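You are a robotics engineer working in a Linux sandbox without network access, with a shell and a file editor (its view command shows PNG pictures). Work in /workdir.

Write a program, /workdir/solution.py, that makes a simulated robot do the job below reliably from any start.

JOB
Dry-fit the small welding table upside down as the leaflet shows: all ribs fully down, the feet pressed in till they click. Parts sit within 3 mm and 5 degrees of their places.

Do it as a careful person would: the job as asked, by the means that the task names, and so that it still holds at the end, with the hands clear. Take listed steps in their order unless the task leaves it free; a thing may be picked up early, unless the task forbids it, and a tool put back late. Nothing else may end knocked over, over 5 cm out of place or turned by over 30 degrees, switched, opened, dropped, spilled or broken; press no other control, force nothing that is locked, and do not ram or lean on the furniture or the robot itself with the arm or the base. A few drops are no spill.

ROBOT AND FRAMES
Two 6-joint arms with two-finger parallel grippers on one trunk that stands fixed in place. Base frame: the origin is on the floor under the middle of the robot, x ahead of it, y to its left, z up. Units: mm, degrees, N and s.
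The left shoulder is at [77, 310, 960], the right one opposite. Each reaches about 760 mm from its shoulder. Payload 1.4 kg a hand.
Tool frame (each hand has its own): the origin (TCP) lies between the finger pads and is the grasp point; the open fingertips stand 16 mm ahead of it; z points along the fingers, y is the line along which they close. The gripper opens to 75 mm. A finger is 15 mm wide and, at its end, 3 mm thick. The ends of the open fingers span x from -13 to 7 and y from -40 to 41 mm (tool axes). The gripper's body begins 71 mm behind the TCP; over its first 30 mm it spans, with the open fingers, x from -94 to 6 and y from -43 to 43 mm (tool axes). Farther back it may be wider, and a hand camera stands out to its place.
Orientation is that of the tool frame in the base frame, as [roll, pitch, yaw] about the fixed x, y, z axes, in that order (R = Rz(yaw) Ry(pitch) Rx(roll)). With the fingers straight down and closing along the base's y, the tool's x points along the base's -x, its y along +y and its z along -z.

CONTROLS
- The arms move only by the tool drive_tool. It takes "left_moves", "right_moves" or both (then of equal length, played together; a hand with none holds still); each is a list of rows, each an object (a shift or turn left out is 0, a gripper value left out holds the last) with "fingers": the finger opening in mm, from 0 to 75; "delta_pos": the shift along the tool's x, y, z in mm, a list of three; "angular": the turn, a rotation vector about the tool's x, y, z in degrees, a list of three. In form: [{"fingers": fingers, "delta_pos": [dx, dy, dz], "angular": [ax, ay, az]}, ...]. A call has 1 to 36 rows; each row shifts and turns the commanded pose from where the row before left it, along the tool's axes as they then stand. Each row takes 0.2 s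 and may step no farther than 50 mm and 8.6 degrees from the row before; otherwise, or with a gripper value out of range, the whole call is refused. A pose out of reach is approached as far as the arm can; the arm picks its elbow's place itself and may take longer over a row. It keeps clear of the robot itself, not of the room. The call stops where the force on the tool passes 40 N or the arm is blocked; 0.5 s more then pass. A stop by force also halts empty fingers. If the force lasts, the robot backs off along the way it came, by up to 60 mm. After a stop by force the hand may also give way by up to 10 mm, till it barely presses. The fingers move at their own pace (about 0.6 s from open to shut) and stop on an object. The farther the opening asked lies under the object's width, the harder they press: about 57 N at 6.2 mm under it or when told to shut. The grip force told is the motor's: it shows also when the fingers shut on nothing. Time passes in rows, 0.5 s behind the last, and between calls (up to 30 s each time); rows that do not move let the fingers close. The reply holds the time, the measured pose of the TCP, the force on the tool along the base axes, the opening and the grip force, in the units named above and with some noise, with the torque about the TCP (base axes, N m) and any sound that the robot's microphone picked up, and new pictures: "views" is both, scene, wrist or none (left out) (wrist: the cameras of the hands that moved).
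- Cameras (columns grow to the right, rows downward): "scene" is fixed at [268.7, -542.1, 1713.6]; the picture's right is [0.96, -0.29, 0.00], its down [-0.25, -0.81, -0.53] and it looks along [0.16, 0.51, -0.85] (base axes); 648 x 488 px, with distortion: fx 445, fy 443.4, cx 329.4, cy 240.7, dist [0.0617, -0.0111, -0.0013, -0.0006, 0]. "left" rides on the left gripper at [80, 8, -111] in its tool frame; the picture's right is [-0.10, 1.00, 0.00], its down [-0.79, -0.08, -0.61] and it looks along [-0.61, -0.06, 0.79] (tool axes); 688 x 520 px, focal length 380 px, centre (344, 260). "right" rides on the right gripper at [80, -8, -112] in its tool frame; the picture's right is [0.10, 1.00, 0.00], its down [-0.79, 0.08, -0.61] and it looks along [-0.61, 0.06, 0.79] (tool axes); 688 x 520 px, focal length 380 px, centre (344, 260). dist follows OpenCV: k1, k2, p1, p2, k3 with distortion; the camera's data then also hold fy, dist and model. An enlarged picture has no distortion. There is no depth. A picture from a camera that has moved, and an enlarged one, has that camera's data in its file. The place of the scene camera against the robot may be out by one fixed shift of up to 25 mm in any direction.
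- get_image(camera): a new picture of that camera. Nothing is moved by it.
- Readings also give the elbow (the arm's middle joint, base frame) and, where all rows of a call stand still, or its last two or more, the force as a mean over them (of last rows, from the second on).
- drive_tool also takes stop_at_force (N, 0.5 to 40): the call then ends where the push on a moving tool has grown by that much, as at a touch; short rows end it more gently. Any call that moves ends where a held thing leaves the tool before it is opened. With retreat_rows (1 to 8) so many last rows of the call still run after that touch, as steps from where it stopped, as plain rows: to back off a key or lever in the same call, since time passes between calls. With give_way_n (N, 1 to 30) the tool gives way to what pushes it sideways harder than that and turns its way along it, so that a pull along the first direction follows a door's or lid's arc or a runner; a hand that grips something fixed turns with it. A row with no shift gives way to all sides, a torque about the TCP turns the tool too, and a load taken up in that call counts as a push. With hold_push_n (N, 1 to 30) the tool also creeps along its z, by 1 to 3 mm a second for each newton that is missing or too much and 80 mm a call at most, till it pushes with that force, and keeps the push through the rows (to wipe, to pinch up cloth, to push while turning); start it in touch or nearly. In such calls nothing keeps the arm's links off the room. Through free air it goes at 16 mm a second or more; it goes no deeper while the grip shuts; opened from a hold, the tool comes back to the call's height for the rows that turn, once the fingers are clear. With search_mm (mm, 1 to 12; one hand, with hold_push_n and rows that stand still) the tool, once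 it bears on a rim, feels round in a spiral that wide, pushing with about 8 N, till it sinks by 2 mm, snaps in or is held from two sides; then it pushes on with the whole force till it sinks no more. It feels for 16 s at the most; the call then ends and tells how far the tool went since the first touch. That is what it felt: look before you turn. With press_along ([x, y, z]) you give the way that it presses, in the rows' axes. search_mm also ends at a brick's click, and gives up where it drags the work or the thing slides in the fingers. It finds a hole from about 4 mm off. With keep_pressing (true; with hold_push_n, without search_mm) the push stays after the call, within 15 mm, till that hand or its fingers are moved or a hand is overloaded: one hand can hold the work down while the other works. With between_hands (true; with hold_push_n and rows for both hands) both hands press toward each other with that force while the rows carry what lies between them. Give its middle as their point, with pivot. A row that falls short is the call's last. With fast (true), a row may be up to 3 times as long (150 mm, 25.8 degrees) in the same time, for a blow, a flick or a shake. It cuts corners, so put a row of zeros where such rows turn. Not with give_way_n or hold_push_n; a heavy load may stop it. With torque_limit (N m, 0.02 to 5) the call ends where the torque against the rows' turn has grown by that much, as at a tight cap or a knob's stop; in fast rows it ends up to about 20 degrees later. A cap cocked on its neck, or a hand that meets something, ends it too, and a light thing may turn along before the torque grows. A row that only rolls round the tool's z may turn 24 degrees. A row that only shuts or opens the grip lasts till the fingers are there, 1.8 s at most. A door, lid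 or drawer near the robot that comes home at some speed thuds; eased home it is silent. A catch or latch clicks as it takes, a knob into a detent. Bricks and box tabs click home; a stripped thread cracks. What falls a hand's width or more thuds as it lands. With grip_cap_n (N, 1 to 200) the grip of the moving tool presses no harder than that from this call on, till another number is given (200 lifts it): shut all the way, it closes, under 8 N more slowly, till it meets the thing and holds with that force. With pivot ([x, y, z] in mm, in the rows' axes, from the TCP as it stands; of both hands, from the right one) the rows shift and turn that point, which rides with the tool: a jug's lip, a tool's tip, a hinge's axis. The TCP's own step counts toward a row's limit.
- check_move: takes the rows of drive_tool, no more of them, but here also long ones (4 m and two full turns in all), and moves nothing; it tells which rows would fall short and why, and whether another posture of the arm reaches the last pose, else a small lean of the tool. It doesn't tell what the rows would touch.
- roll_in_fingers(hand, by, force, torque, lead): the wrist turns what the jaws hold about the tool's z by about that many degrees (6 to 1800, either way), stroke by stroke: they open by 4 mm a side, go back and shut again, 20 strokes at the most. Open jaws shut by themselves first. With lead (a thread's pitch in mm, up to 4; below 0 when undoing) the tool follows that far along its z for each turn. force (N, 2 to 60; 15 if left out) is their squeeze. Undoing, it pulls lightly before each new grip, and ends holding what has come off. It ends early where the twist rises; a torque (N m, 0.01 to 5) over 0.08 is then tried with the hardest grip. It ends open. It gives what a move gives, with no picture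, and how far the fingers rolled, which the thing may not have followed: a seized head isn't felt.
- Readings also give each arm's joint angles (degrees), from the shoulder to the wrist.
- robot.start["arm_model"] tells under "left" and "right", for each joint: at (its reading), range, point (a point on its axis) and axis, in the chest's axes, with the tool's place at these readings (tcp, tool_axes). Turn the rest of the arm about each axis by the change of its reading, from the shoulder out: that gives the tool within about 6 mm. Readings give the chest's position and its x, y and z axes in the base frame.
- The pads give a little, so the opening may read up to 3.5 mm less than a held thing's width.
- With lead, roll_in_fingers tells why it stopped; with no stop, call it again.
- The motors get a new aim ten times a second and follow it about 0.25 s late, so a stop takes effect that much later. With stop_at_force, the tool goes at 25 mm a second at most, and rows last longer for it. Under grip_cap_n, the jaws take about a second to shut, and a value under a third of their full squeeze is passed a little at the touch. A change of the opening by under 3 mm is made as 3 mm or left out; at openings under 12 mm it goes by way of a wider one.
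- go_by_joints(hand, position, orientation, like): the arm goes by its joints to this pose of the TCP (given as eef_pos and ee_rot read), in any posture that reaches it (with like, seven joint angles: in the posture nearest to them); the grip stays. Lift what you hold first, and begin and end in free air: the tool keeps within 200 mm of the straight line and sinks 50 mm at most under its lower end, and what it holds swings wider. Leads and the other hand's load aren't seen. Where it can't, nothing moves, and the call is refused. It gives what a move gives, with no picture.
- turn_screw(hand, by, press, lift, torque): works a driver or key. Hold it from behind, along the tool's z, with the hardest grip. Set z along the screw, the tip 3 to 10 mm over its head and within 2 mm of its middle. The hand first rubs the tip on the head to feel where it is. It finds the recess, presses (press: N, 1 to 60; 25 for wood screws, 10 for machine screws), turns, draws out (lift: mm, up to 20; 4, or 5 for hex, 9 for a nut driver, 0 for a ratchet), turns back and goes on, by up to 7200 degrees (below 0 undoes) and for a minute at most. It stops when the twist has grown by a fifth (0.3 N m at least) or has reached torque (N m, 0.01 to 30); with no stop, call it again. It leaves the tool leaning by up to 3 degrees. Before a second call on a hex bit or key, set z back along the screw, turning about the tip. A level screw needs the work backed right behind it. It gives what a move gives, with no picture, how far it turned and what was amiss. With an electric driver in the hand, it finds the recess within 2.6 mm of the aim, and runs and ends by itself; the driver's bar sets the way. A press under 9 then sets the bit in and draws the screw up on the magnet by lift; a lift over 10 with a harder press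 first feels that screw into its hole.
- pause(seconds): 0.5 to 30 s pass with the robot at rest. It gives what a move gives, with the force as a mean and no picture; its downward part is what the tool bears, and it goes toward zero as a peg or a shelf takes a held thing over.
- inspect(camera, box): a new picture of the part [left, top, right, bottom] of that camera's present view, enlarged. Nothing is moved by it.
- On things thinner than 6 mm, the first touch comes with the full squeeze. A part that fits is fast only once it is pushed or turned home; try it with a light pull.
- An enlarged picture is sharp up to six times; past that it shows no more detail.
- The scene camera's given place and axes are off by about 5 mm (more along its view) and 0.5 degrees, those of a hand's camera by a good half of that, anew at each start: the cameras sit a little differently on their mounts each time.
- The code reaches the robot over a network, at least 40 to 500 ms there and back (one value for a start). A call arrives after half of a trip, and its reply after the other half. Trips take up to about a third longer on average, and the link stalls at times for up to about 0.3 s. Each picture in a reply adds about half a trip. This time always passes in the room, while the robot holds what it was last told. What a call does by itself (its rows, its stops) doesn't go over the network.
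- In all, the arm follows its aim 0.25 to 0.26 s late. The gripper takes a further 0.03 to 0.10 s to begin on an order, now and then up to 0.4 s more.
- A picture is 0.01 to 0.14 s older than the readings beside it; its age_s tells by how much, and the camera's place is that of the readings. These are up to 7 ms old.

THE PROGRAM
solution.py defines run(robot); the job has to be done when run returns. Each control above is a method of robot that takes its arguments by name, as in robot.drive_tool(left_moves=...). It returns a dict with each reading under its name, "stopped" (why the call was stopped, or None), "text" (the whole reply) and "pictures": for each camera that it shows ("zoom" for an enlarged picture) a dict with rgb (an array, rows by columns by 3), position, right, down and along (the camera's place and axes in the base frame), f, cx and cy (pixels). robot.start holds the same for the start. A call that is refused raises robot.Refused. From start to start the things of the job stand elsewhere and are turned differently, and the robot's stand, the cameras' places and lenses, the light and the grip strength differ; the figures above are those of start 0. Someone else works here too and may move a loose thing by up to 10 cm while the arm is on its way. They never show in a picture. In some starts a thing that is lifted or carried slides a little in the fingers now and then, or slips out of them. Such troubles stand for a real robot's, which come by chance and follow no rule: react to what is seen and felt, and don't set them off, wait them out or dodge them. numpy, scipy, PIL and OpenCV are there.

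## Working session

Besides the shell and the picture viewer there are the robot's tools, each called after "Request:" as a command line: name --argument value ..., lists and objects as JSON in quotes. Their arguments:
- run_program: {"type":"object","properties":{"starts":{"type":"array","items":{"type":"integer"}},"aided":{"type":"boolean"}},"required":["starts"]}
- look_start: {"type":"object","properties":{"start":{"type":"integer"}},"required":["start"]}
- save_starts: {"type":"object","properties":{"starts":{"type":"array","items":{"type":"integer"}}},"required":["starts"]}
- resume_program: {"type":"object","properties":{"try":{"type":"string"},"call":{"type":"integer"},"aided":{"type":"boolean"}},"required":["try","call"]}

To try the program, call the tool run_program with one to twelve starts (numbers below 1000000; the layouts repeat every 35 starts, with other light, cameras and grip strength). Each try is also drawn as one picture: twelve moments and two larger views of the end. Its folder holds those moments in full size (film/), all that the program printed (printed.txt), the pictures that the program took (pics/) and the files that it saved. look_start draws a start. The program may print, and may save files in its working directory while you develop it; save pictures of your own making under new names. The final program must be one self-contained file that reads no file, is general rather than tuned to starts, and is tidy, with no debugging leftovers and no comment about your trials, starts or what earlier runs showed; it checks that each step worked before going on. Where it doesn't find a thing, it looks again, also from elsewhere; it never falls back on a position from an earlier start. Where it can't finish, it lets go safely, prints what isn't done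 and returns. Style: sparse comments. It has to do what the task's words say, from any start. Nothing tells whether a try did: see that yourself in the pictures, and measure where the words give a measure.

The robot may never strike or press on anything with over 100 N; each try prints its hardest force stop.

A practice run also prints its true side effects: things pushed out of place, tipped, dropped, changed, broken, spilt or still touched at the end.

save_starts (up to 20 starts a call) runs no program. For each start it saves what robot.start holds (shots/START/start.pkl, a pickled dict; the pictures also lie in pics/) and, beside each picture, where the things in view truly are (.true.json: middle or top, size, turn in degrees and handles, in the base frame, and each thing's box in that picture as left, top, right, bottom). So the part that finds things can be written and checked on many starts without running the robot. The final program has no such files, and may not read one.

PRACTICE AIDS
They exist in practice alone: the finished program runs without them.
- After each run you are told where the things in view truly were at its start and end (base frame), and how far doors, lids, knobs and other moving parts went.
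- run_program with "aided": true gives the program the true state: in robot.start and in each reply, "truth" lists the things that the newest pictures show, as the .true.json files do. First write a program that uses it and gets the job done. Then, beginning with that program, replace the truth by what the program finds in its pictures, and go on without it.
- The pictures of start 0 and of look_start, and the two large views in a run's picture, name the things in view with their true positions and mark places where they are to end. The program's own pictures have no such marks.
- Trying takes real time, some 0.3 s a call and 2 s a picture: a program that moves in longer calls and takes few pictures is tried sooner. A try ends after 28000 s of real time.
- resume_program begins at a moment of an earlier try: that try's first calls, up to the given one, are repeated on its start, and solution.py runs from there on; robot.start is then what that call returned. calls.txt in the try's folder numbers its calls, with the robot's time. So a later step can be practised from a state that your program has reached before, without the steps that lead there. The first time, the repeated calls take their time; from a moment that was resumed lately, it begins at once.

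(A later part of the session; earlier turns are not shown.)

```bash
cd /workdir && sed -n 310,375p src/job.py && cat src/arm.py
```

```text
        if not self.sight_plate(arm, arm.view(), 3):
            raise Trouble('the plate is not where it was')

    # Picking and placing

    def take(self, hop):
        """From a pose short of the grasp, closes the fingers on a part."""
        arm, part, way = hop.arm, hop.part, KINDS[hop.part.kind]
        T, tips, askew = hop.tool, (1, 0, 16), hop.skew * (0, 0, 0, 1, 1, 1) / 2
        arm.hold_still(T @ BACK, within=2)
        arm.line(T, step=5, settle=True)
        if apply(T, tips)[2] < BENCH + 4 + 6 * self.scene.on_plate(part):
            arm.bear(np.array([T] * 5), tips, -1.5 * UP, 0, 0.5)
        note('at grasp', twist(inv(T) @ arm.tool.T))
        arm.grip(0)
        note('gripped', arm.gap, twist(inv(T) @ arm.tool.T))
        if not max(0.85 * hop.width - 5, 1) < arm.gap < hop.width + 3.5 + np.linalg.norm(askew):
            arm.grip(hop.opening)
            arm.line(T @ BACK)
            raise Lost(part)
        off = twist(inv(arm.tool.T) @ T)
        play = spread(1.2, 0.6, 1.1, 0.7, 1.2, 0.6 if way.rib else 2)
        if hop.skew.any():
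            play += np.outer(askew, askew) + 5 * spread(1, 0, 1, 1, 1, 1)
        part.parent, arm.held, arm.load = arm.tool, part, way.weight
        part.expect(frame(off[:3] * (1, 0, 1), off[3:] * (0, 1, 0) - askew[3:]) @ inv(hop.grasp), pivoting(hop.grasp, play))

    def pick(self, hop):
        arm, part, way = hop.arm, hop.part, KINDS[hop.part.kind]
        part.T, part.checked = hop.source, part.checked and part.T[2, 2] > 0.95
        self.make_room(arm, [hop.tool] + ([] if hop.final or hop.target is None else [hop.target @ hop.grasp]))
        self.go(arm, hop.tool @ BACK, hop.opening, settle=True)
        self.spot(arm, part)
        hop.source = level(part.T) if way.rib and part.T[2, 2] > 0.975 and abs(part.T[2, 0]) < 0.05 else part.T
        on_plate = self.scene.on_plate(part)
        self.take(hop)
        self.scene.loose.remove(part)
        if on_plate:
            arm.ease_up(max(way.lift, way.hover))
        else:
            arm.line(shifted(hop.tool, way.lift * UP), step=5)

    def drag(self, arm, part, touch, shift):
        """Presses the fingertips on a lying rib and draws it along; it is then looked for anew."""
        tips, force = (1, 0, 16), -12 * UP
        self.make_room(arm, [part.T @ touch, shifted(part.T @ touch, shift)])
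        self.go(arm, shifted(part.T @ touch, 30 * UP), 24, settle=True)
        self.spot(arm, part)
        T = part.T @ touch
        arm.hold_still(shifted(T, 8 * UP), tips, 2)
        arm.line(T, step=2)
        arm.bear(np.array([T] * 4), tips, np.outer(np.linspace(0.25, 1, 4), force))
        for share in np.r_[np.linspace(0, 1, 4 + int(np.linalg.norm(shift) / 7))[1:], 1, 1]:
            pose = shifted(T, share * shift)
            if not arm.bear(np.array([pose] * 2), tips, force):
                break
            force[:2] = np.clip(force + 0.2 * (apply(pose, tips) - apply(arm.tool.T, tips)), -7, 7)[:2]
        part.T = shifted(part.T, (apply(arm.tool.T, tips) - apply(T, tips)) * (1, 1, 0))
        note('dragged', shift, apply(arm.tool.T, tips) - apply(T, tips), force)
        self.scene.lose(part)
        arm.line(shifted(pose, 30 * UP), step=4)

    def stand_up(self, arm):
        """Sets the held part down upright, if need be by way of the other hand."""
        part, way = arm.held, KINDS[arm.held.kind]
        self.sight_held(arm, [arm.view()])


class Trouble(Exception):
    pass


class Snag(Trouble):
    """A step has failed, though everything is known to be where it is."""


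class Lost(Trouble):
    """A part has left the fingers, or is not where it was."""


class Arm(Model):
    STIFFNESS = np.array([75, 75, 75, 10, 10, 10.0])
    FRICTION = np.array([0.3, 0.8, 0.6, 0.5, 0.4, 0.4])
    SHAKE = FRICTION * (1, 1, -1, 1, 1, 1)

    def __init__(self, robot, hand):
        super().__init__(robot.start, hand)
        self.robot, self.hand, self.side = robot, hand, 1 if hand == 'left' else -1
        self.mount = inv(read_pose(robot.start, hand)) @ camera_pose(robot.start['pictures'][hand])
        self.tool, self.held, self.load, self.partner = Node(np.eye(4)), None, 0.0, None
        self.clicked = self.bumped = False
        self.q, self.slack, self.effort = self.solve(read_pose(robot.start, hand)), *np.zeros((2, 6))
        self.read(robot.start)
        self.sync()

    def read(self, reply, shaken=False):
        q = self.solve(read_pose(reply, self.hand))
        self.slack, self.q = np.clip(self.slack + (q - self.q) / 0.3, -1, 1) * (not shaken), q
        self.gap = reply[self.hand + '_finger_gap']
        self.clicked |= 'snap' in reply['text'] or 'click' in reply['text']
        self.expect(self.tool, q, self.gravity(q) - self.effort, self.slack)

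    def sync(self):
        """Sets the commanded pose to the measured one, after a call that did not run to its end."""
        q = np.clip(self.q + self.spring(self.carrying(self.q)), self.LOW + 1, self.HIGH - 1)
        for lift in (0, 4, 12):
            T = shifted(self.fk(q), (0, 0, lift))
            position, angles = T[:3, 3].round(1), Rot.from_matrix(T[:3, :3]).as_euler('xyz', degrees=True).round(1)
            try:
                reply = self.robot.go_by_joints(hand=self.hand, position=position.tolist(), orientation=angles.tolist())
            except self.robot.Refused:
                continue
            self.command = frame(position, Rot.from_euler('xyz', angles, degrees=True).as_rotvec(degrees=True))
            break
        else:
            self.command, reply = self.fk(self.q), self.robot.pause(seconds=0.5)
        self.effort = self.carrying(self.q)
        self.read(reply)

    def exerting(self, q, point, force, twist=0.0):
        """The joint torques (N m) that exert a force at a point of the tool frame, and a torque about the vertical."""
        J = self.jacobian(q, apply(self.fk(q), point))
        force = np.asarray(force, float) @ self.ends(self.theta)[0][:3, :3]
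        return (J[..., :3] * force[..., None, :]).sum(-1) / 1000 + J[..., 5] * twist

    def carrying(self, q):
        middle = apply(self.held.T, self.held.shape.hull.mean(0)) if self.held else np.zeros(3)
        return self.exerting(q, middle, (0, 0, self.load))

    def spring(self, effort):
        return np.degrees(effort / self.STIFFNESS)

    def joints_for(self, T, extra=0.0):
        q = self.aim(T)
        return self.aim(T, self.gravity(q) - self.carrying(q) - extra)

    def rows_to(self, q):
        """Rows from the commanded pose to these joints. The robot rounds each row; what is lost goes into the next."""
        D = inv(self.command) @ self.fk(q)
        count = 1 + int(max(np.linalg.norm(D[:3, 3]) / 42, np.linalg.norm(rotv(D)) / 7.5))
        for T in self.fk(np.linspace(self.solve(self.command), q, count + 1)[1:]):
            step = twist(inv(self.command) @ T)
            shift, turn = step[:3].round(1), step[3:].round(2)
            self.command = self.command @ frame(shift, turn)
            yield {'delta_pos': shift.tolist(), 'angular': turn.tolist()}

    def play(self, qs, extra=0.0, fingers=None, nudge=0.0, shaken=False):
        """Takes the arm through joint readings, one a row, with a lead for the load and the extra torques."""
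        efforts = self.carrying(qs) + extra
        aims = np.clip(qs + self.spring(efforts) + nudge, self.LOW + 0.5, self.HIGH - 0.5)
        rows = [row for q in aims for row in self.rows_to(q)]
        if fingers is not None:
            rows[0]['fingers'] = fingers
        self.effort = efforts[-1]
        return all(self.drive(rows[i:i + 36], shaken) for i in range(0, len(rows), 36))

    def drive(self, rows, shaken=False):
        """Tells whether the rows ran to their end. A stop sets both arms' commanded poses back."""
        try:
            reply = self.robot.drive_tool(**{self.hand + '_moves': rows})
        except self.robot.Refused:
            self.sync()
            raise Trouble('a move was refused')
        self.read(reply, shaken)
        self.bumped = bool(reply['stopped']) and 'left the tool' not in reply['stopped']
        dropped = [arm.let_go() for arm in (self, self.partner) if arm.held and reply[arm.hand + '_finger_gap'] < 0.8]
        short = reply['stopped'] or 'out of reach' in reply['text']
        if short:
            self.sync()
        if reply['stopped']:
            self.partner.sync()
        if dropped:
            raise Lost(dropped[0])
        return not short

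    def let_go(self):
        part, self.held, self.load = self.held, None, 0.0
        part.T, part.parent = part.world, None
        return part

    def glide(self, qs, extra=0.0, fingers=None, settle=False):
        """Plays a path with a lead for the joints' friction, or ends it in a fading shake that takes the friction out."""
        heading = np.diff(np.vstack([self.q, qs]), axis=0) * self.LEVER
        nudge = 0.8 * self.FRICTION * np.tanh(heading / (0.05 * np.linalg.norm(heading, axis=1, keepdims=True) + 0.1))
        if settle:
            shake = np.r_[np.linspace(1.7, 0.3, 14) * (-1) ** np.arange(14), 0]
            qs, nudge = np.vstack([qs, np.tile(qs[-1], (15, 1))]), np.vstack([nudge, shake[:, None] * self.SHAKE])
        return self.play(qs, extra, fingers, nudge, settle)

    def line(self, T, step=6.0, **options):
        """Moves the tool straight to its true pose T."""
        d = twist(inv(self.tool.T) @ T)
        count = 1 + int(max(np.linalg.norm(d[:3]), 3 * np.linalg.norm(d[3:])) / step)
        return self.glide(self.joints_for(between(self.tool.T, T, np.linspace(0, 1, count + 1)[1:])), **options)

    def swing(self, T, fingers=None):
        """Moves by the joints, for use high over the bench."""
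        return self.travel(np.linspace(self.q, self.joints_for(T), 30), np.full(30, 40.0), fingers)

    def bear(self, poses, point, forces, twist=0.0, shake=0.0):
        """Goes through tool poses while exerting forces at a point of the tool frame; shaking takes the friction out."""
        extra = self.exerting(self.aim(poses), point, forces, twist)
        shake = shake * (-1) ** np.arange(len(poses)) * np.minimum(np.arange(len(poses))[::-1] / 3, 1)
        return self.play(self.joints_for(poses, extra), extra, None, shake[:, None] * self.SHAKE, shake.any())

    def travel(self, qs, clearance, fingers=None, settle=False):
        """Follows a planned way, slowly at its ends and where it is narrow."""
        along = np.r_[0, np.cumsum(np.linalg.norm(np.diff(qs, axis=0) * self.LEVER, axis=1))]
        limit = np.clip(clearance * 1.3, 8, 34 if self.held else 46)
        limit[[0, -1]] = 6
        pace = np.sqrt((limit ** 2 + 16 * np.abs(along[:, None] - along)).min(1))
        rows = np.r_[0, np.cumsum(np.diff(along) * 2 / (pace[1:] + pace[:-1]))]
        at = np.linspace(0, rows[-1], 2 + int(rows[-1]))[1:]
        return self.glide(np.array([np.interp(at, rows, q) for q in qs.T]).T, fingers=fingers, settle=settle)

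    def hold_still(self, T, point=(0, 0, 0), within=0.9):
        """Brings a point of the tool frame to rest where the pose T has it."""
        for attempt in range(3):
            self.line(T, settle=True)
            off = np.linalg.norm((apply(self.tool.T, point) - apply(T, point)) * (1, 1, 0.3))
            note('  still', apply(self.tool.T, point) - apply(T, point), (self.q - self.joints_for(T)) * 10)
            if off < within:
                break
            if off > 2.5 and attempt == 1:
                note('RESYNC')
                self.sync()

    def ease_up(self, height):
        """Lifts with a shake, and yields to whatever guides the held part on its way."""
        top = self.tool.T[2, 3] + height
        for _ in range(6):
            rise = min(top - self.tool.T[2, 3], 16)
            if rise > 1.5:
                poses = np.array([shifted(self.tool.T, min(k / 8, 1) * rise * UP) for k in range(1, 11)])
                self.bear(poses, (0, 0, 0), np.zeros(3), 0, 1)
                note('eased', twist(inv(poses[-1]) @ self.tool.T), top - self.tool.T[2, 3])

    def press(self, T, point):
        """Presses straight down with a point of the tool frame, harder and harder, till just past a click."""
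        force = np.zeros(3)
        for push in range(6, 31, 4):
            last, force[2] = self.clicked, -push
            going = self.bear(np.array([T] * 3), point, force)
            note('press', push, apply(self.tool.T, point) - apply(T, point), self.clicked)
            if last or not going:
                break
            force[:2] += 0.25 * (apply(T, point) - apply(self.tool.T, point))[:2]
        if going:
            self.bear(np.array([T] * 5), point, np.outer(np.linspace(0.8, 0, 5), force))
        return self.clicked

    def grip(self, opening):
        for _ in range(4):
            if self.drive([{'fingers': opening}, {}]) and self.gap > opening - 4:
                break

    def picture(self):
        return self.robot.get_image(camera=self.hand)['pictures'][self.hand]

    def view(self, shot=None):
        """A new picture, tied to the hand, or the view of a shot (picture, readings, opening) with a pose of its own."""
        if shot:
            view = View(shot[0], self.expect(Node(np.eye(4)), *shot[1]), self.mount, shot[2])
        else:
            view = View(self.picture(), self.expect(self.tool, *self.tool.reading), self.mount, self.gap)
        view.arm = self
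        return view

    def balls(self):
        held = self.held and (self.held.shape, self.held.T)
        return arm_balls(self, self.q, self.tool.T, self.gap, held)


def circling(count, force):
    """Level forces that go round in eight rows, swelling and fading."""
    angle, swell = np.arange(count) * np.pi / 4, np.abs(np.sin(np.linspace(0, np.pi, count))) ** 0.5
    return np.c_[np.cos(angle), np.sin(angle), 0 * angle] * force * swell[:, None]


class Seat:
    """Leads a held part into its place on a base."""

    def __init__(self, arm, base, place):
        self.arm, self.base, self.way = arm, base, KINDS[arm.held.kind]
        self.end = frame(-self.way.height * UP)
        self.place = place @ self.end
        entry = self.way.entry
        self.toward = np.sign(apply(inv(base.T @ place), arm.base)) * entry.axes
        self.short, self.tilt = self.toward * entry.short, np.cross(UP, self.toward * entry.tilt)
        self.above = self.way.depth + 4 + entry.axes[0] * entry.tilt / 4

    def pose(self, height, short=0.0, lean=0.0, wiggle=0.0):
        """The part with its lower end that high, short of its place and leaning by shares of the usual, and turned."""
        off = frame(height * UP - short * self.short, lean * self.tilt + wiggle * UP)
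        return self.base.T @ self.place @ off @ inv(self.end)

    def tool(self, *pose):
        return self.pose(*pose) @ inv(self.arm.held.T)

    def offset(self):
        """Where the part's lower end is against its place, and how it is turned."""
        return twist(inv(self.base.T @ self.place) @ self.arm.held.world @ self.end)

    def astray(self, by=7):
        return np.linalg.norm(self.offset()[:2]) > by

    @property
    def tip(self):
        return (self.arm.held.T @ self.end)[:3, 3]

    def push(self, poses, forces, shake=1.0):
        tools = np.array([self.tool(*pose) for pose in poses])
        return self.arm.bear(tools, self.tip, forces @ self.pose(0)[:3, :3].T, 0, shake)

    def poise(self, within):
        self.arm.hold_still(self.tool(self.above, 1, 1), self.tip, within)
        note('poised', self.offset())

    def land(self):
        self.arm.hold_still(self.tool(6), self.tip, 2)
        self.push([(z,) for z in (4, 2, 0, -1, -2, -2, -2, -2)], -np.outer([0, 0, 0, 0, 0.5, 1, 1.5, 1.5], UP), 0.8)
        note('set down', self.offset())

    def enter(self):
        """A tilted part is set on the rim short of its place, pushed till its low edge meets the far side, and righted."""
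        depth, entry, load = self.way.depth, self.way.entry, self.way.entry.load
        if not entry.short:
            self.push([(depth + z,) for z in (2, 1, 0, -1, -2, -3, -4, -6, -8, -10, -10)], np.zeros(3), 0.7)
            note('landed', self.offset())
            return
        poses = [(depth + z, 1, 1) for z in (3, 2, 1, 0, -1, -1, -1, -1, -1)]
        self.push(poses, -np.outer([0] * 5 + [0.2, 0.5, 0.8, 1], load * UP), 0.7)
        note('landed', self.offset())
        shove, beyond = entry.shove * self.toward, -entry.beyond / entry.short
        rising, fading = np.minimum(np.arange(1, 15) / 9, 1), np.maximum(np.linspace(1, -0.5, 13), 0)
        poses = [(depth - 1, beyond * share, 1, self.way.rib * np.sin(k * np.pi / 3)) for k, share in enumerate(rising)]
        self.push(poses, np.outer(rising, shove) - load * UP)
        note('pushed', self.offset())
        if self.astray(22):
            return
        top, righted = min(self.offset()[2], depth - 2), np.minimum(np.arange(13) / 6, 1)
        poses = [(max(top - 3 * k, 0), beyond * share, 1 - k) for k, share in zip(righted, fading)]
        self.push(poses, np.outer(fading, shove) - 2.5 * UP)
        note('upright', self.offset())

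    def lower(self, enough):
        """Lets the part down, and works it round where it sticks."""
        height, stuck = self.offset()[2], 0
        while height > enough and stuck < 3 and not self.astray():
            if stuck:
                poses = [(max(height - 5, 0), 0, 0, np.sin(k * 1.2)) for k in range(17)]
                self.push(poses, circling(17, 1.5 + stuck) - 3 * UP)
            else:
                self.push([(max(height - 3 * k, -1),) for k in range(1, 6)], -3 * UP)
            before, height = height, self.offset()[2]
            stuck = stuck + 1 if before - height < 2 else 0
            note('lowered', self.offset())

    def back_out(self):
        height = self.offset()[2]
        if self.astray(15):
            self.arm.line(shifted(self.arm.tool.T, (self.above + 3 - height) * UP), step=4)
        else:
            count = 4 + max(int((self.way.depth - height) / 4), 0)
            self.push([(z,) for z in np.linspace(height, self.above, count)], np.zeros(3))
```

```bash
cd /workdir && cat src/model.py src/shapes.py && sed -n 1,140p src/plan.py
```

```text
def finger_outline(gap):
    s, front = Shape([[(0, 0, 0), (0, 0, 0)]]), np.array([1.0, 0, 0])
    for side in (-1, 1):
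        P = [np.array([8.0, side * (gap / 2 + y), z]) for y, z in ((0, 10.6), (1.6, 9.6), (6.3, -16.4), (21, -51.4))]
        for a, b in zip(P, P[1:]):
            s.edge(a, b, front, front, step=2.5)
    return s


def camera_pose(picture):
    return frame(picture['position'], rotv(np.c_[picture['right'], picture['down'], picture['along']]))


def true_mount(mount, shots):
    """The camera's place on the gripper, from the fingers' outline in some (picture, opening) pairs."""
    fingers = Node(np.eye(4), spread(3.5, 3, 3.5, 0.3, 0.3, 0.3))
    for picture, gap in shots:
        view = View(picture, Node(np.eye(4)), mount, gap)
        part = Part('fingers', np.eye(4), None, fingers, finger_outline(gap))
        view.clear[:] = True
        before = fingers.T, fingers.post
        good = fit([view], [part], [fingers], [])[0].match()[0] > 0.7
        fingers.expect(*((fingers.T, fingers.post) if good else before))
    return inv(fingers.T) @ mount


class Model(Chain):
    """Where the tool truly is at given joint readings.

    Parameters: joint offsets (6), base pose (6), tool pose (6), sag per N m (4), half the backlash (3).
    """
    MEAN = np.array([0, 0.2, -0.15, 0.6, 0, 0, 0, 0, -2.6, 0, -0.8, 0, -0.7, 0, -0.5, 0, 0, 0,
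                     0.03, 0.11, 0.54, 1.4, 0.13, 0.1, 0.05])
    SIGMA = np.array([1.2, 0.3, 0.3, 2, 2, 2.5, 20, 16, 1.5, 0.25, 0.3, 2, 0.6, 0.6, 0.8, 0.2, 0.2, 0.2,
                      0.03, 0.06, 0.25, 0.3, 0.04, 0.04, 0.04])
    DRIFT = np.array([0.08, 0.08, 0.08, 0.12, 0.12, 0.12] + [0] * 6 + [0.3] * 3 + [0] * 10)
    PLAY = spread(0.25, 0.25, 0.25, 0.06, 0.06, 0.06)
    USUAL = np.array([0, 8, 5.5, 0.3, 0, 0])

    def __init__(self, start, hand):
        super().__init__(start, hand)
        self.theta, self.P, self.learnt_at = self.MEAN.copy(), np.diag(self.SIGMA ** 2), None

    def gravity(self, q):
        """The joint torques (N m) of the arm's own weight."""
        J = self.joints(q)
        weights = ((12, J[..., :2, :].mean(-2), 2), (10, J[..., 1:3, :].mean(-2), 3), (6, J[..., 2, :], 3),
                   (10, apply(self.fk(q), (-44, 0, -110)), 6))
        return sum(-w / 1000 * self.jacobian(q, p)[..., 2] * (np.arange(6) < n) for w, p, n in weights)

    def bend(self, theta, torque, slack):
        return theta[:6] + np.r_[0, theta[18:22], 0] * torque - np.r_[theta[22], 0, 0, 0, theta[23:]] * slack

    def ends(self, theta):
        return frame(self.base + theta[6:9], theta[9:12]) @ frame(-self.base), frame(theta[12:15], theta[15:18])

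    def rebase(self, T):
        B = T @ self.ends(self.theta)[0]
        self.theta = np.r_[self.theta[:6], apply(B, self.base) - self.base, rotv(B), self.theta[12:]]

    def pose(self, q, torque=None, slack=0.0, theta=None):
        theta = self.theta if theta is None else theta
        B, E = self.ends(theta)
        return B @ self.fk(q + self.bend(theta, self.gravity(q) if torque is None else torque, slack)) @ E

    def aim(self, T, torque=USUAL, slack=0.0):
        """The joint readings at which the tool is truly at T."""
        B, E = self.ends(self.theta)
        return self.solve(inv(B) @ T @ inv(E)) - self.bend(self.theta, torque, slack)

    def loosened(self, q):
        moved = 0.0 if self.learnt_at is None else min(0.15 + np.linalg.norm(q - self.learnt_at) / 40, 1.0)
        return self.P + np.diag(self.DRIFT ** 2) * moved

    def expect(self, node, q, torque, slack):
        T = self.pose(q, torque, slack)
        varied = self.theta + np.eye(len(self.theta)) / 100
        H = np.array([twist(inv(T) @ self.pose(q, torque, slack, theta)) for theta in varied]).T * 100
        node.expect(T, H @ self.loosened(q) @ H.T + self.PLAY)
        node.reading, node.H = (q, torque, slack), H
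        return node

    def learn(self, node):
        """Carries what a fit found for a node made by expect over to the parameters."""
        q = node.reading[0]
        P = self.loosened(q)
        K = P @ node.H.T @ np.linalg.inv(node.cov)
        self.theta = self.theta + K @ twist(inv(node.T0) @ node.T)
        self.P, self.learnt_at = P - K @ (node.cov - node.post) @ K.T, q


BENCH = 740.0
LONG_Y = (-85.0, -49.25, 49.25, 85.0)
CROSS_X = (-135.0, -99.25, -33.0, 33.0, 99.25, 135.0)


class Shape:
    """Short pieces of a part's edges, with their two faces' normals, and boxes that fill it."""
    CONCAVE, CONVEX, ROUND = range(3)

    def __init__(self, boxes):
        self.boxes = np.array(boxes, float).reshape(-1, 2, 3)
        self.hull = np.array([self.boxes[:, 0].min(0), self.boxes[:, 1].max(0)])
        self.pieces = np.zeros((0, 13))

    def edge(self, a, b, n1, n2, form=CONVEX, step=5.0):
        n = max(1, round(np.linalg.norm(b - a) / step))
        rows = [np.r_[a + (b - a) * (i + 0.5) / n, (b - a) / n, n1, n2, form] for i in range(n)]
        self.pieces = np.vstack([self.pieces, rows])

    def prism(self, outline, low, high, axes=np.eye(3), caps=(1, -1), sides=True):
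        u, v, w = np.asarray(axes, float)
        P = [x * u + y * v for x, y in outline]
        N = [np.cross(b - a, w) / np.linalg.norm(b - a) for a, b in zip(P, P[1:] + P[:1])]
        for i, (a, b) in enumerate(zip(P, P[1:] + P[:1])):
            for cap in caps:
                h = w * (high if cap > 0 else low)
                self.edge(a + h, b + h, N[i], cap * w)
            if sides and N[i] @ N[i - 1] < 0.8:
                form = self.CONVEX if np.cross(N[i - 1], N[i]) @ w > 0 else self.CONCAVE
                self.edge(a + w * low, a + w * high, N[i - 1], N[i], form)
        return self

    def rounded_box(self, middle, half, radius):
        """Rounded edges show only where they are the outline. Each is made of two, with a chamfer between them."""
        inner = np.array(half) - radius
        for (u, v, w), a, b in product(permutations(np.eye(3)), (-1, 1), (-1, 1)):
            at = middle + (a * u + b * v) * inner + radius * (0.96 * a * u + 0.4 * b * v)
            self.edge(at - w * inner, at + w * inner, a * u, a * u + b * v, self.ROUND)
        return self


def rect(w, h, x=0.0, y=0.0):
    return [(x + a * w / 2, y + b * h / 2) for a, b in ((-1, -1), (1, -1), (1, 1), (-1, 1))]


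def plate_shape():
    s = Shape([[(-150, -100, -6), (150, 100, 0)]]).prism(rect(300, 200), -6, 0, caps=(1,), sides=False)
    for x in (-66, 66):
        for y in LONG_Y:
            s.prism(rect(30.3, 5.3, x, y)[::-1], -6, 0, caps=(1,), sides=False)
    for x in (-66, 0, 66):
        for y in (-25, 25):
            ring = [(x + 8.0 * np.cos(a), y - 8.0 * np.sin(a)) for a in np.radians(range(0, 360, 30))]
            s.prism(ring, -6, 0, caps=(1,), sides=False)
    return s


def rib_shape(half, notches, up):
    """Origin in the middle of the top edge; the notches open upward (with tabs below) or downward."""
    z, d = (0, -1) if up else (-44, 1)
    notch = ((-4.3, 0), (-2.8, 3), (-2.8, 22.4), (2.8, 22.4), (2.8, 3), (4.3, 0))
    tab = ((-15, 0), (-15, 3.5), (-13.5, 5.4), (13.5, 5.4), (15, 3.5), (15, 0))
    cut = [(x + a, z + d * b) for x in notches for a, b in notch]
    tabs = [(x + a, -44 - b) for x in (-66, 66) for a, b in tab]
    lower, upper = (tabs, cut) if up else (cut, [])
    outline = [(-half, -44), *lower, (half, -44), (half, 0), *upper[::-1], (-half, 0)]
    ends = [-half, *[x + a for x in notches for a in (-4, 4)], half]
    boxes = [[(a, -2.5, -44), (b, 2.5, 0)] for a, b in zip(ends[::2], ends[1::2])]
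    boxes.append([(-half, -2.5, -44 if up else -21.5), (half, 2.5, -22.5 if up else 0)])
    if up:
        boxes += [[(x - 14, -2.5, -49), (x + 14, 2.5, -40)] for x in (-66, 66)]
    return Shape(boxes).prism(outline, -2.5, 2.5, [(1, 0, 0), (0, 0, 1), (0, -1, 0)])


def leg_shape():
    s = Shape([[(-15, -15, -120), (15, 15, 0)]]).prism(rect(30, 30), -120, 0)
    return s.prism(rect(26, 26)[::-1], -120, 0, caps=(1,), sides=False)


def foot_shape():
    s = Shape([[(-14.8, -14.8, -11.7), (14.8, 14.8, 0)], [(-12.5, -12.5, -24), (12.5, 12.5, -9)]])
    return s.prism(rect(29.6, 29.6), -11.7, -0.2).prism(rect(25, 25), -24, -12, caps=(-1,))


def foot_outline():
    s = Shape([[(-14.3, -14.3, -11.4), (14.3, 14.3, -0.6)], [(-11.7, -11.7, -23.4), (11.7, 11.7, -9)]])
    return s.rounded_box((0, 0, -6), (14.9, 14.9, 6), 1.8).rounded_box((0, 0, -16), (12.3, 12.3, 8), 1.5)


def rack_shape(bar, half):
    bars = [[(x - 10, -half, 0), (x + 10, half, 26)] for x in (-bar, bar)]
    return Shape([[(-bar - 11, -half, 0), (bar + 11, half, 8)]] + bars)


SHAPES = {'plate': plate_shape(), 'long': rib_shape(145, CROSS_X, True), 'cross': rib_shape(95, LONG_Y, False),
          'leg': leg_shape(), 'foot': foot_shape(), 'held foot': foot_outline(),
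          'long rack': rack_shape(79, 72), 'cross rack': rack_shape(69, 108),
          'leaflet': Shape([[(0, -210, -150), (297, 210, 0)]]).prism(rect(297, 420, 148.5), -3, 0, caps=(1,), sides=False),
          'stand': Shape([[(-200, -440, 600), (170, 440, 868)], [(-55, -55, 600), (55, 55, 1800)],
                          [(20, 250, 600), (135, 370, 1010)], [(20, -370, 600), (135, -250, 1010)]])}


APPROACH = 45.0
BACK = frame((0, 0, -APPROACH))


def tips_down(lean, depth):
    """The tool's pose with the fingers' ends at the origin and their lowest corner that deep."""
    T = down((0, 0, 0), 0, lean)
    return shifted(T, (-apply(T, (1, 0, 12))[0], 0, -depth - apply(T, [(-5, 0, 16), (8, 0, 16)])[:, 2].min()))


def leaning(sigma):
    """The covariance of a rib that may lean about its lower edge."""
    v = sigma * np.array([0, -np.radians(44), 0, 1, 0, 0])
    return np.outer(v, v)


class Entry(NamedTuple):
    """A part is set on the rim short of its place and tilted, then shoved along these axes and aimed beyond the place."""
    axes: tuple = (0, 0, 0)
    short: float = 0
    tilt: float = 0
    beyond: float = 0
    shove: float = 0
    load: float = 0


class Kind:
    """How the parts of one kind are found, gripped and placed. A part's origin is in the middle of its top."""

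    def __init__(self, name, places, weight, opening, lift, depth, home, entry, least, racked=0):
        self.name, self.places, self.count, self.shape = name, places, len(places), SHAPES[name]
        self.weight, self.opening, self.lift, self.least = weight, opening, lift, least
        self.depth, self.home, self.hover, self.entry = depth, home, depth + 9, entry
        self.rib, self.width, self.height = bool(racked), 2 * self.shape.hull[1, 1], -self.shape.hull[0, 2]
        self.relay = 40 if self.rib else 14
        self.turns = spin(2, np.arange(0, 360, 180 if self.rib else 90))
        self.standing = frame((0, 0, BENCH + self.height))
        self.rests = [(self.standing, np.arange(0, 180, 1.5) if self.rib else range(0, 90, 10))]
        if self.rib:
            self.rests.insert(0, (frame((0, 0, BENCH + racked)), np.arange(-60, 60, 1.5)))
        offsets = {'long': (0, -14, 14, -52, 52), 'cross': (0, -14, 14, -28, 28)}.get(name, (0,))
        leans = {'leg': (-10, 5, 20, 30, 40, 50, 60, 75), 'foot': (-15, 0, 12, 24, 35, 45)}
        leans = leans.get(name, (-15, 0, 10, 20, 30, 40))
        self.grasps = np.array([self.grasp(u, lean) for u in offsets for lean in leans])
        self.awkward = np.array([(u / 22) ** 2 + ((lean - 8) / 22) ** 2 for u in offsets for lean in leans])

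    def grasp(self, along, lean):
        if self.name == 'foot':
            return tips_down(lean, 8.5)
        T = down((0, 0, 0), 0, lean)
        return shifted(T, (along, 0, -13 if self.rib else -16) - apply(T, (0, 0, 5)))

    def odd_grasps(self):
        """Grasps from each side, for a part that has fallen over: the width that they span, their poses and their costs."""
        body = np.array([2 * self.shape.hull[1, 0], self.width, 44 if self.rib else self.height])
        for R in Rot.create_group('O').as_matrix():
            length, width, height = (np.abs(R.T) @ body).round(1)
            if max(width, height) < 50:
                face = frame((0, 0, -body[2] / 2), rotv(R)) @ frame((0, 0, height / 2))
                ways = [(u, lean, depth) for u in ((0, -14, 14, -28, 28, -41, 41) if length > 50 else (0,))
                        for lean in (-20, -5, 10, 25, 35, 45, 55) for depth in (4.6, 7, 10, 18, 25)
                        if 6 * (min(height, width) > 5) + 3 < depth < height + 6]
                yield (width, np.array([face @ frame((u, 0, 0)) @ tips_down(lean, depth) for u, lean, depth in ways]),
                       np.array([(u / 16) ** 2 + (lean / 22) ** 2 + 50 / min(depth, 18) for u, lean, depth in ways]))

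    def avoid(self, grasp):
        self.awkward += 3 * (np.abs(self.grasps - grasp).max((1, 2)) < 0.01)

    def doubt(self, T, shift, lengthwise=4):
        """The covariance, in its own axes, of a part at rest whose place is that unsure."""
        turn = shift * (0.5 if self.rib else 2.5)
        cov = pivoting(frame(self.shape.hull.mean(0), -rotv(T)), spread(shift, shift, 0.8, 0.6, 0.6, turn))
        return cov + (spread(lengthwise * shift, 0, 0, 0, 0, 0) + leaning(2.5)) * self.rib


CORNERS = [(a * 117.1, b * 67.1) for a in (-1, 1) for b in (-1, 1)]
KINDS = {k.name: k for k in (
    Kind('long', [frame((0, y, 44)) for y in LONG_Y], weight=1.65, opening=22, lift=36, depth=5.4, home=2.6,
         entry=Entry((0, 1, 0), short=3, tilt=6, shove=2.6, load=3), least=0.35, racked=57),
    Kind('cross', [frame((x, 0, 44), (0, 0, 90)) for x in CROSS_X], weight=1.05, opening=22, lift=36, depth=44, home=3,
         entry=Entry(), least=0.45, racked=52),
    Kind('leg', [frame((*c, 120)) for c in CORNERS], weight=0.7, opening=50, lift=20, depth=44, home=7,
         entry=Entry((1, 1, 0), short=1.5, tilt=3, shove=2.6, load=3), least=0.17),
    Kind('foot', [frame((*c, 132)) for c in CORNERS], weight=0.15, opening=50, lift=20, depth=12, home=7,
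         entry=Entry((1, 1, 0), short=2.5, tilt=7, beyond=8, shove=3, load=2), least=0.3))}
STEPS = [('long', (0, 1, 2, 3)), ('cross', (2, 3)), ('cross', (0, 1, 4, 5)), ('leg', (0, 1, 2, 3)), ('foot', (0, 1, 2, 3))]


def stages(T, lift):
    return np.array([T, T @ BACK, shifted(T, (0, 0, lift))])


def reach_cost(arm, S):
    q = arm.aim(S)
    room = arm.room(q).min(0)
    return q, np.where(room > 3, 60 / np.maximum(room, 3) ** 1.3 + 130 / (arm.stretch(q).min(0) + 0.1), np.inf)


def grasp_cost(arm, S, space, opening, floor=BENCH):
    q, cost = reach_cost(arm, S)
    for i in np.array_split(np.argwhere(np.isfinite(cost)), 1 + cost.size // 1500):
        i = tuple(i.T)
        clear = np.min([space.around(arm, q[k][i], S[k][i], opening, floor=floor) for k in range(len(S))], 0)
        cost[i] += np.where(clear > 2.5, 25 / np.maximum(clear, 2.5) ** 1.5, np.inf)
    return cost


def usable(arms, way, poses, space, lift, grasps=None):
    """The cost of each arm's grasps on a part at each of these poses, and the part's best turn for it."""
    S = stages(poses[:, None, None] @ way.turns[:, None] @ (way.grasps if grasps is None else grasps), lift)
    costs = np.stack([grasp_cost(arm, S, space, way.opening) + (way.awkward if grasps is None else 0) for arm in arms], 1)
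    return costs.min(2), costs.argmin(2)


class Hop:
    """One arm takes a part, turned into the pose source, with one grasp to the pose target.

    With a skew the hand stands that far off the grasp, and the closing fingers move the part.
    """

    def __init__(self, cost, arm, part, source, grasp, target=None, final=False, width=None, skew=np.zeros(6)):
        self.cost, self.arm, self.part, self.grasp = cost, arm, part, grasp
        self.source, self.target, self.final = source, target, final
        self.skew, self.width, self.opening = skew, KINDS[part.kind].width, KINDS[part.kind].opening
        if width:
            self.width, self.opening = width, opening_for(width, skew)

    @property
    def tool(self):
        return self.source @ self.grasp @ frame(self.skew[:3], self.skew[3:])


def opening_for(width, skew=np.zeros(6)):
    return min(round(width + 14 + 2 * abs(skew[1]) + np.linalg.norm(skew[3:]) / 2), 75)


def stations(scene, way):
    """Places on the bare bench where a part can stand clear of everything."""
```

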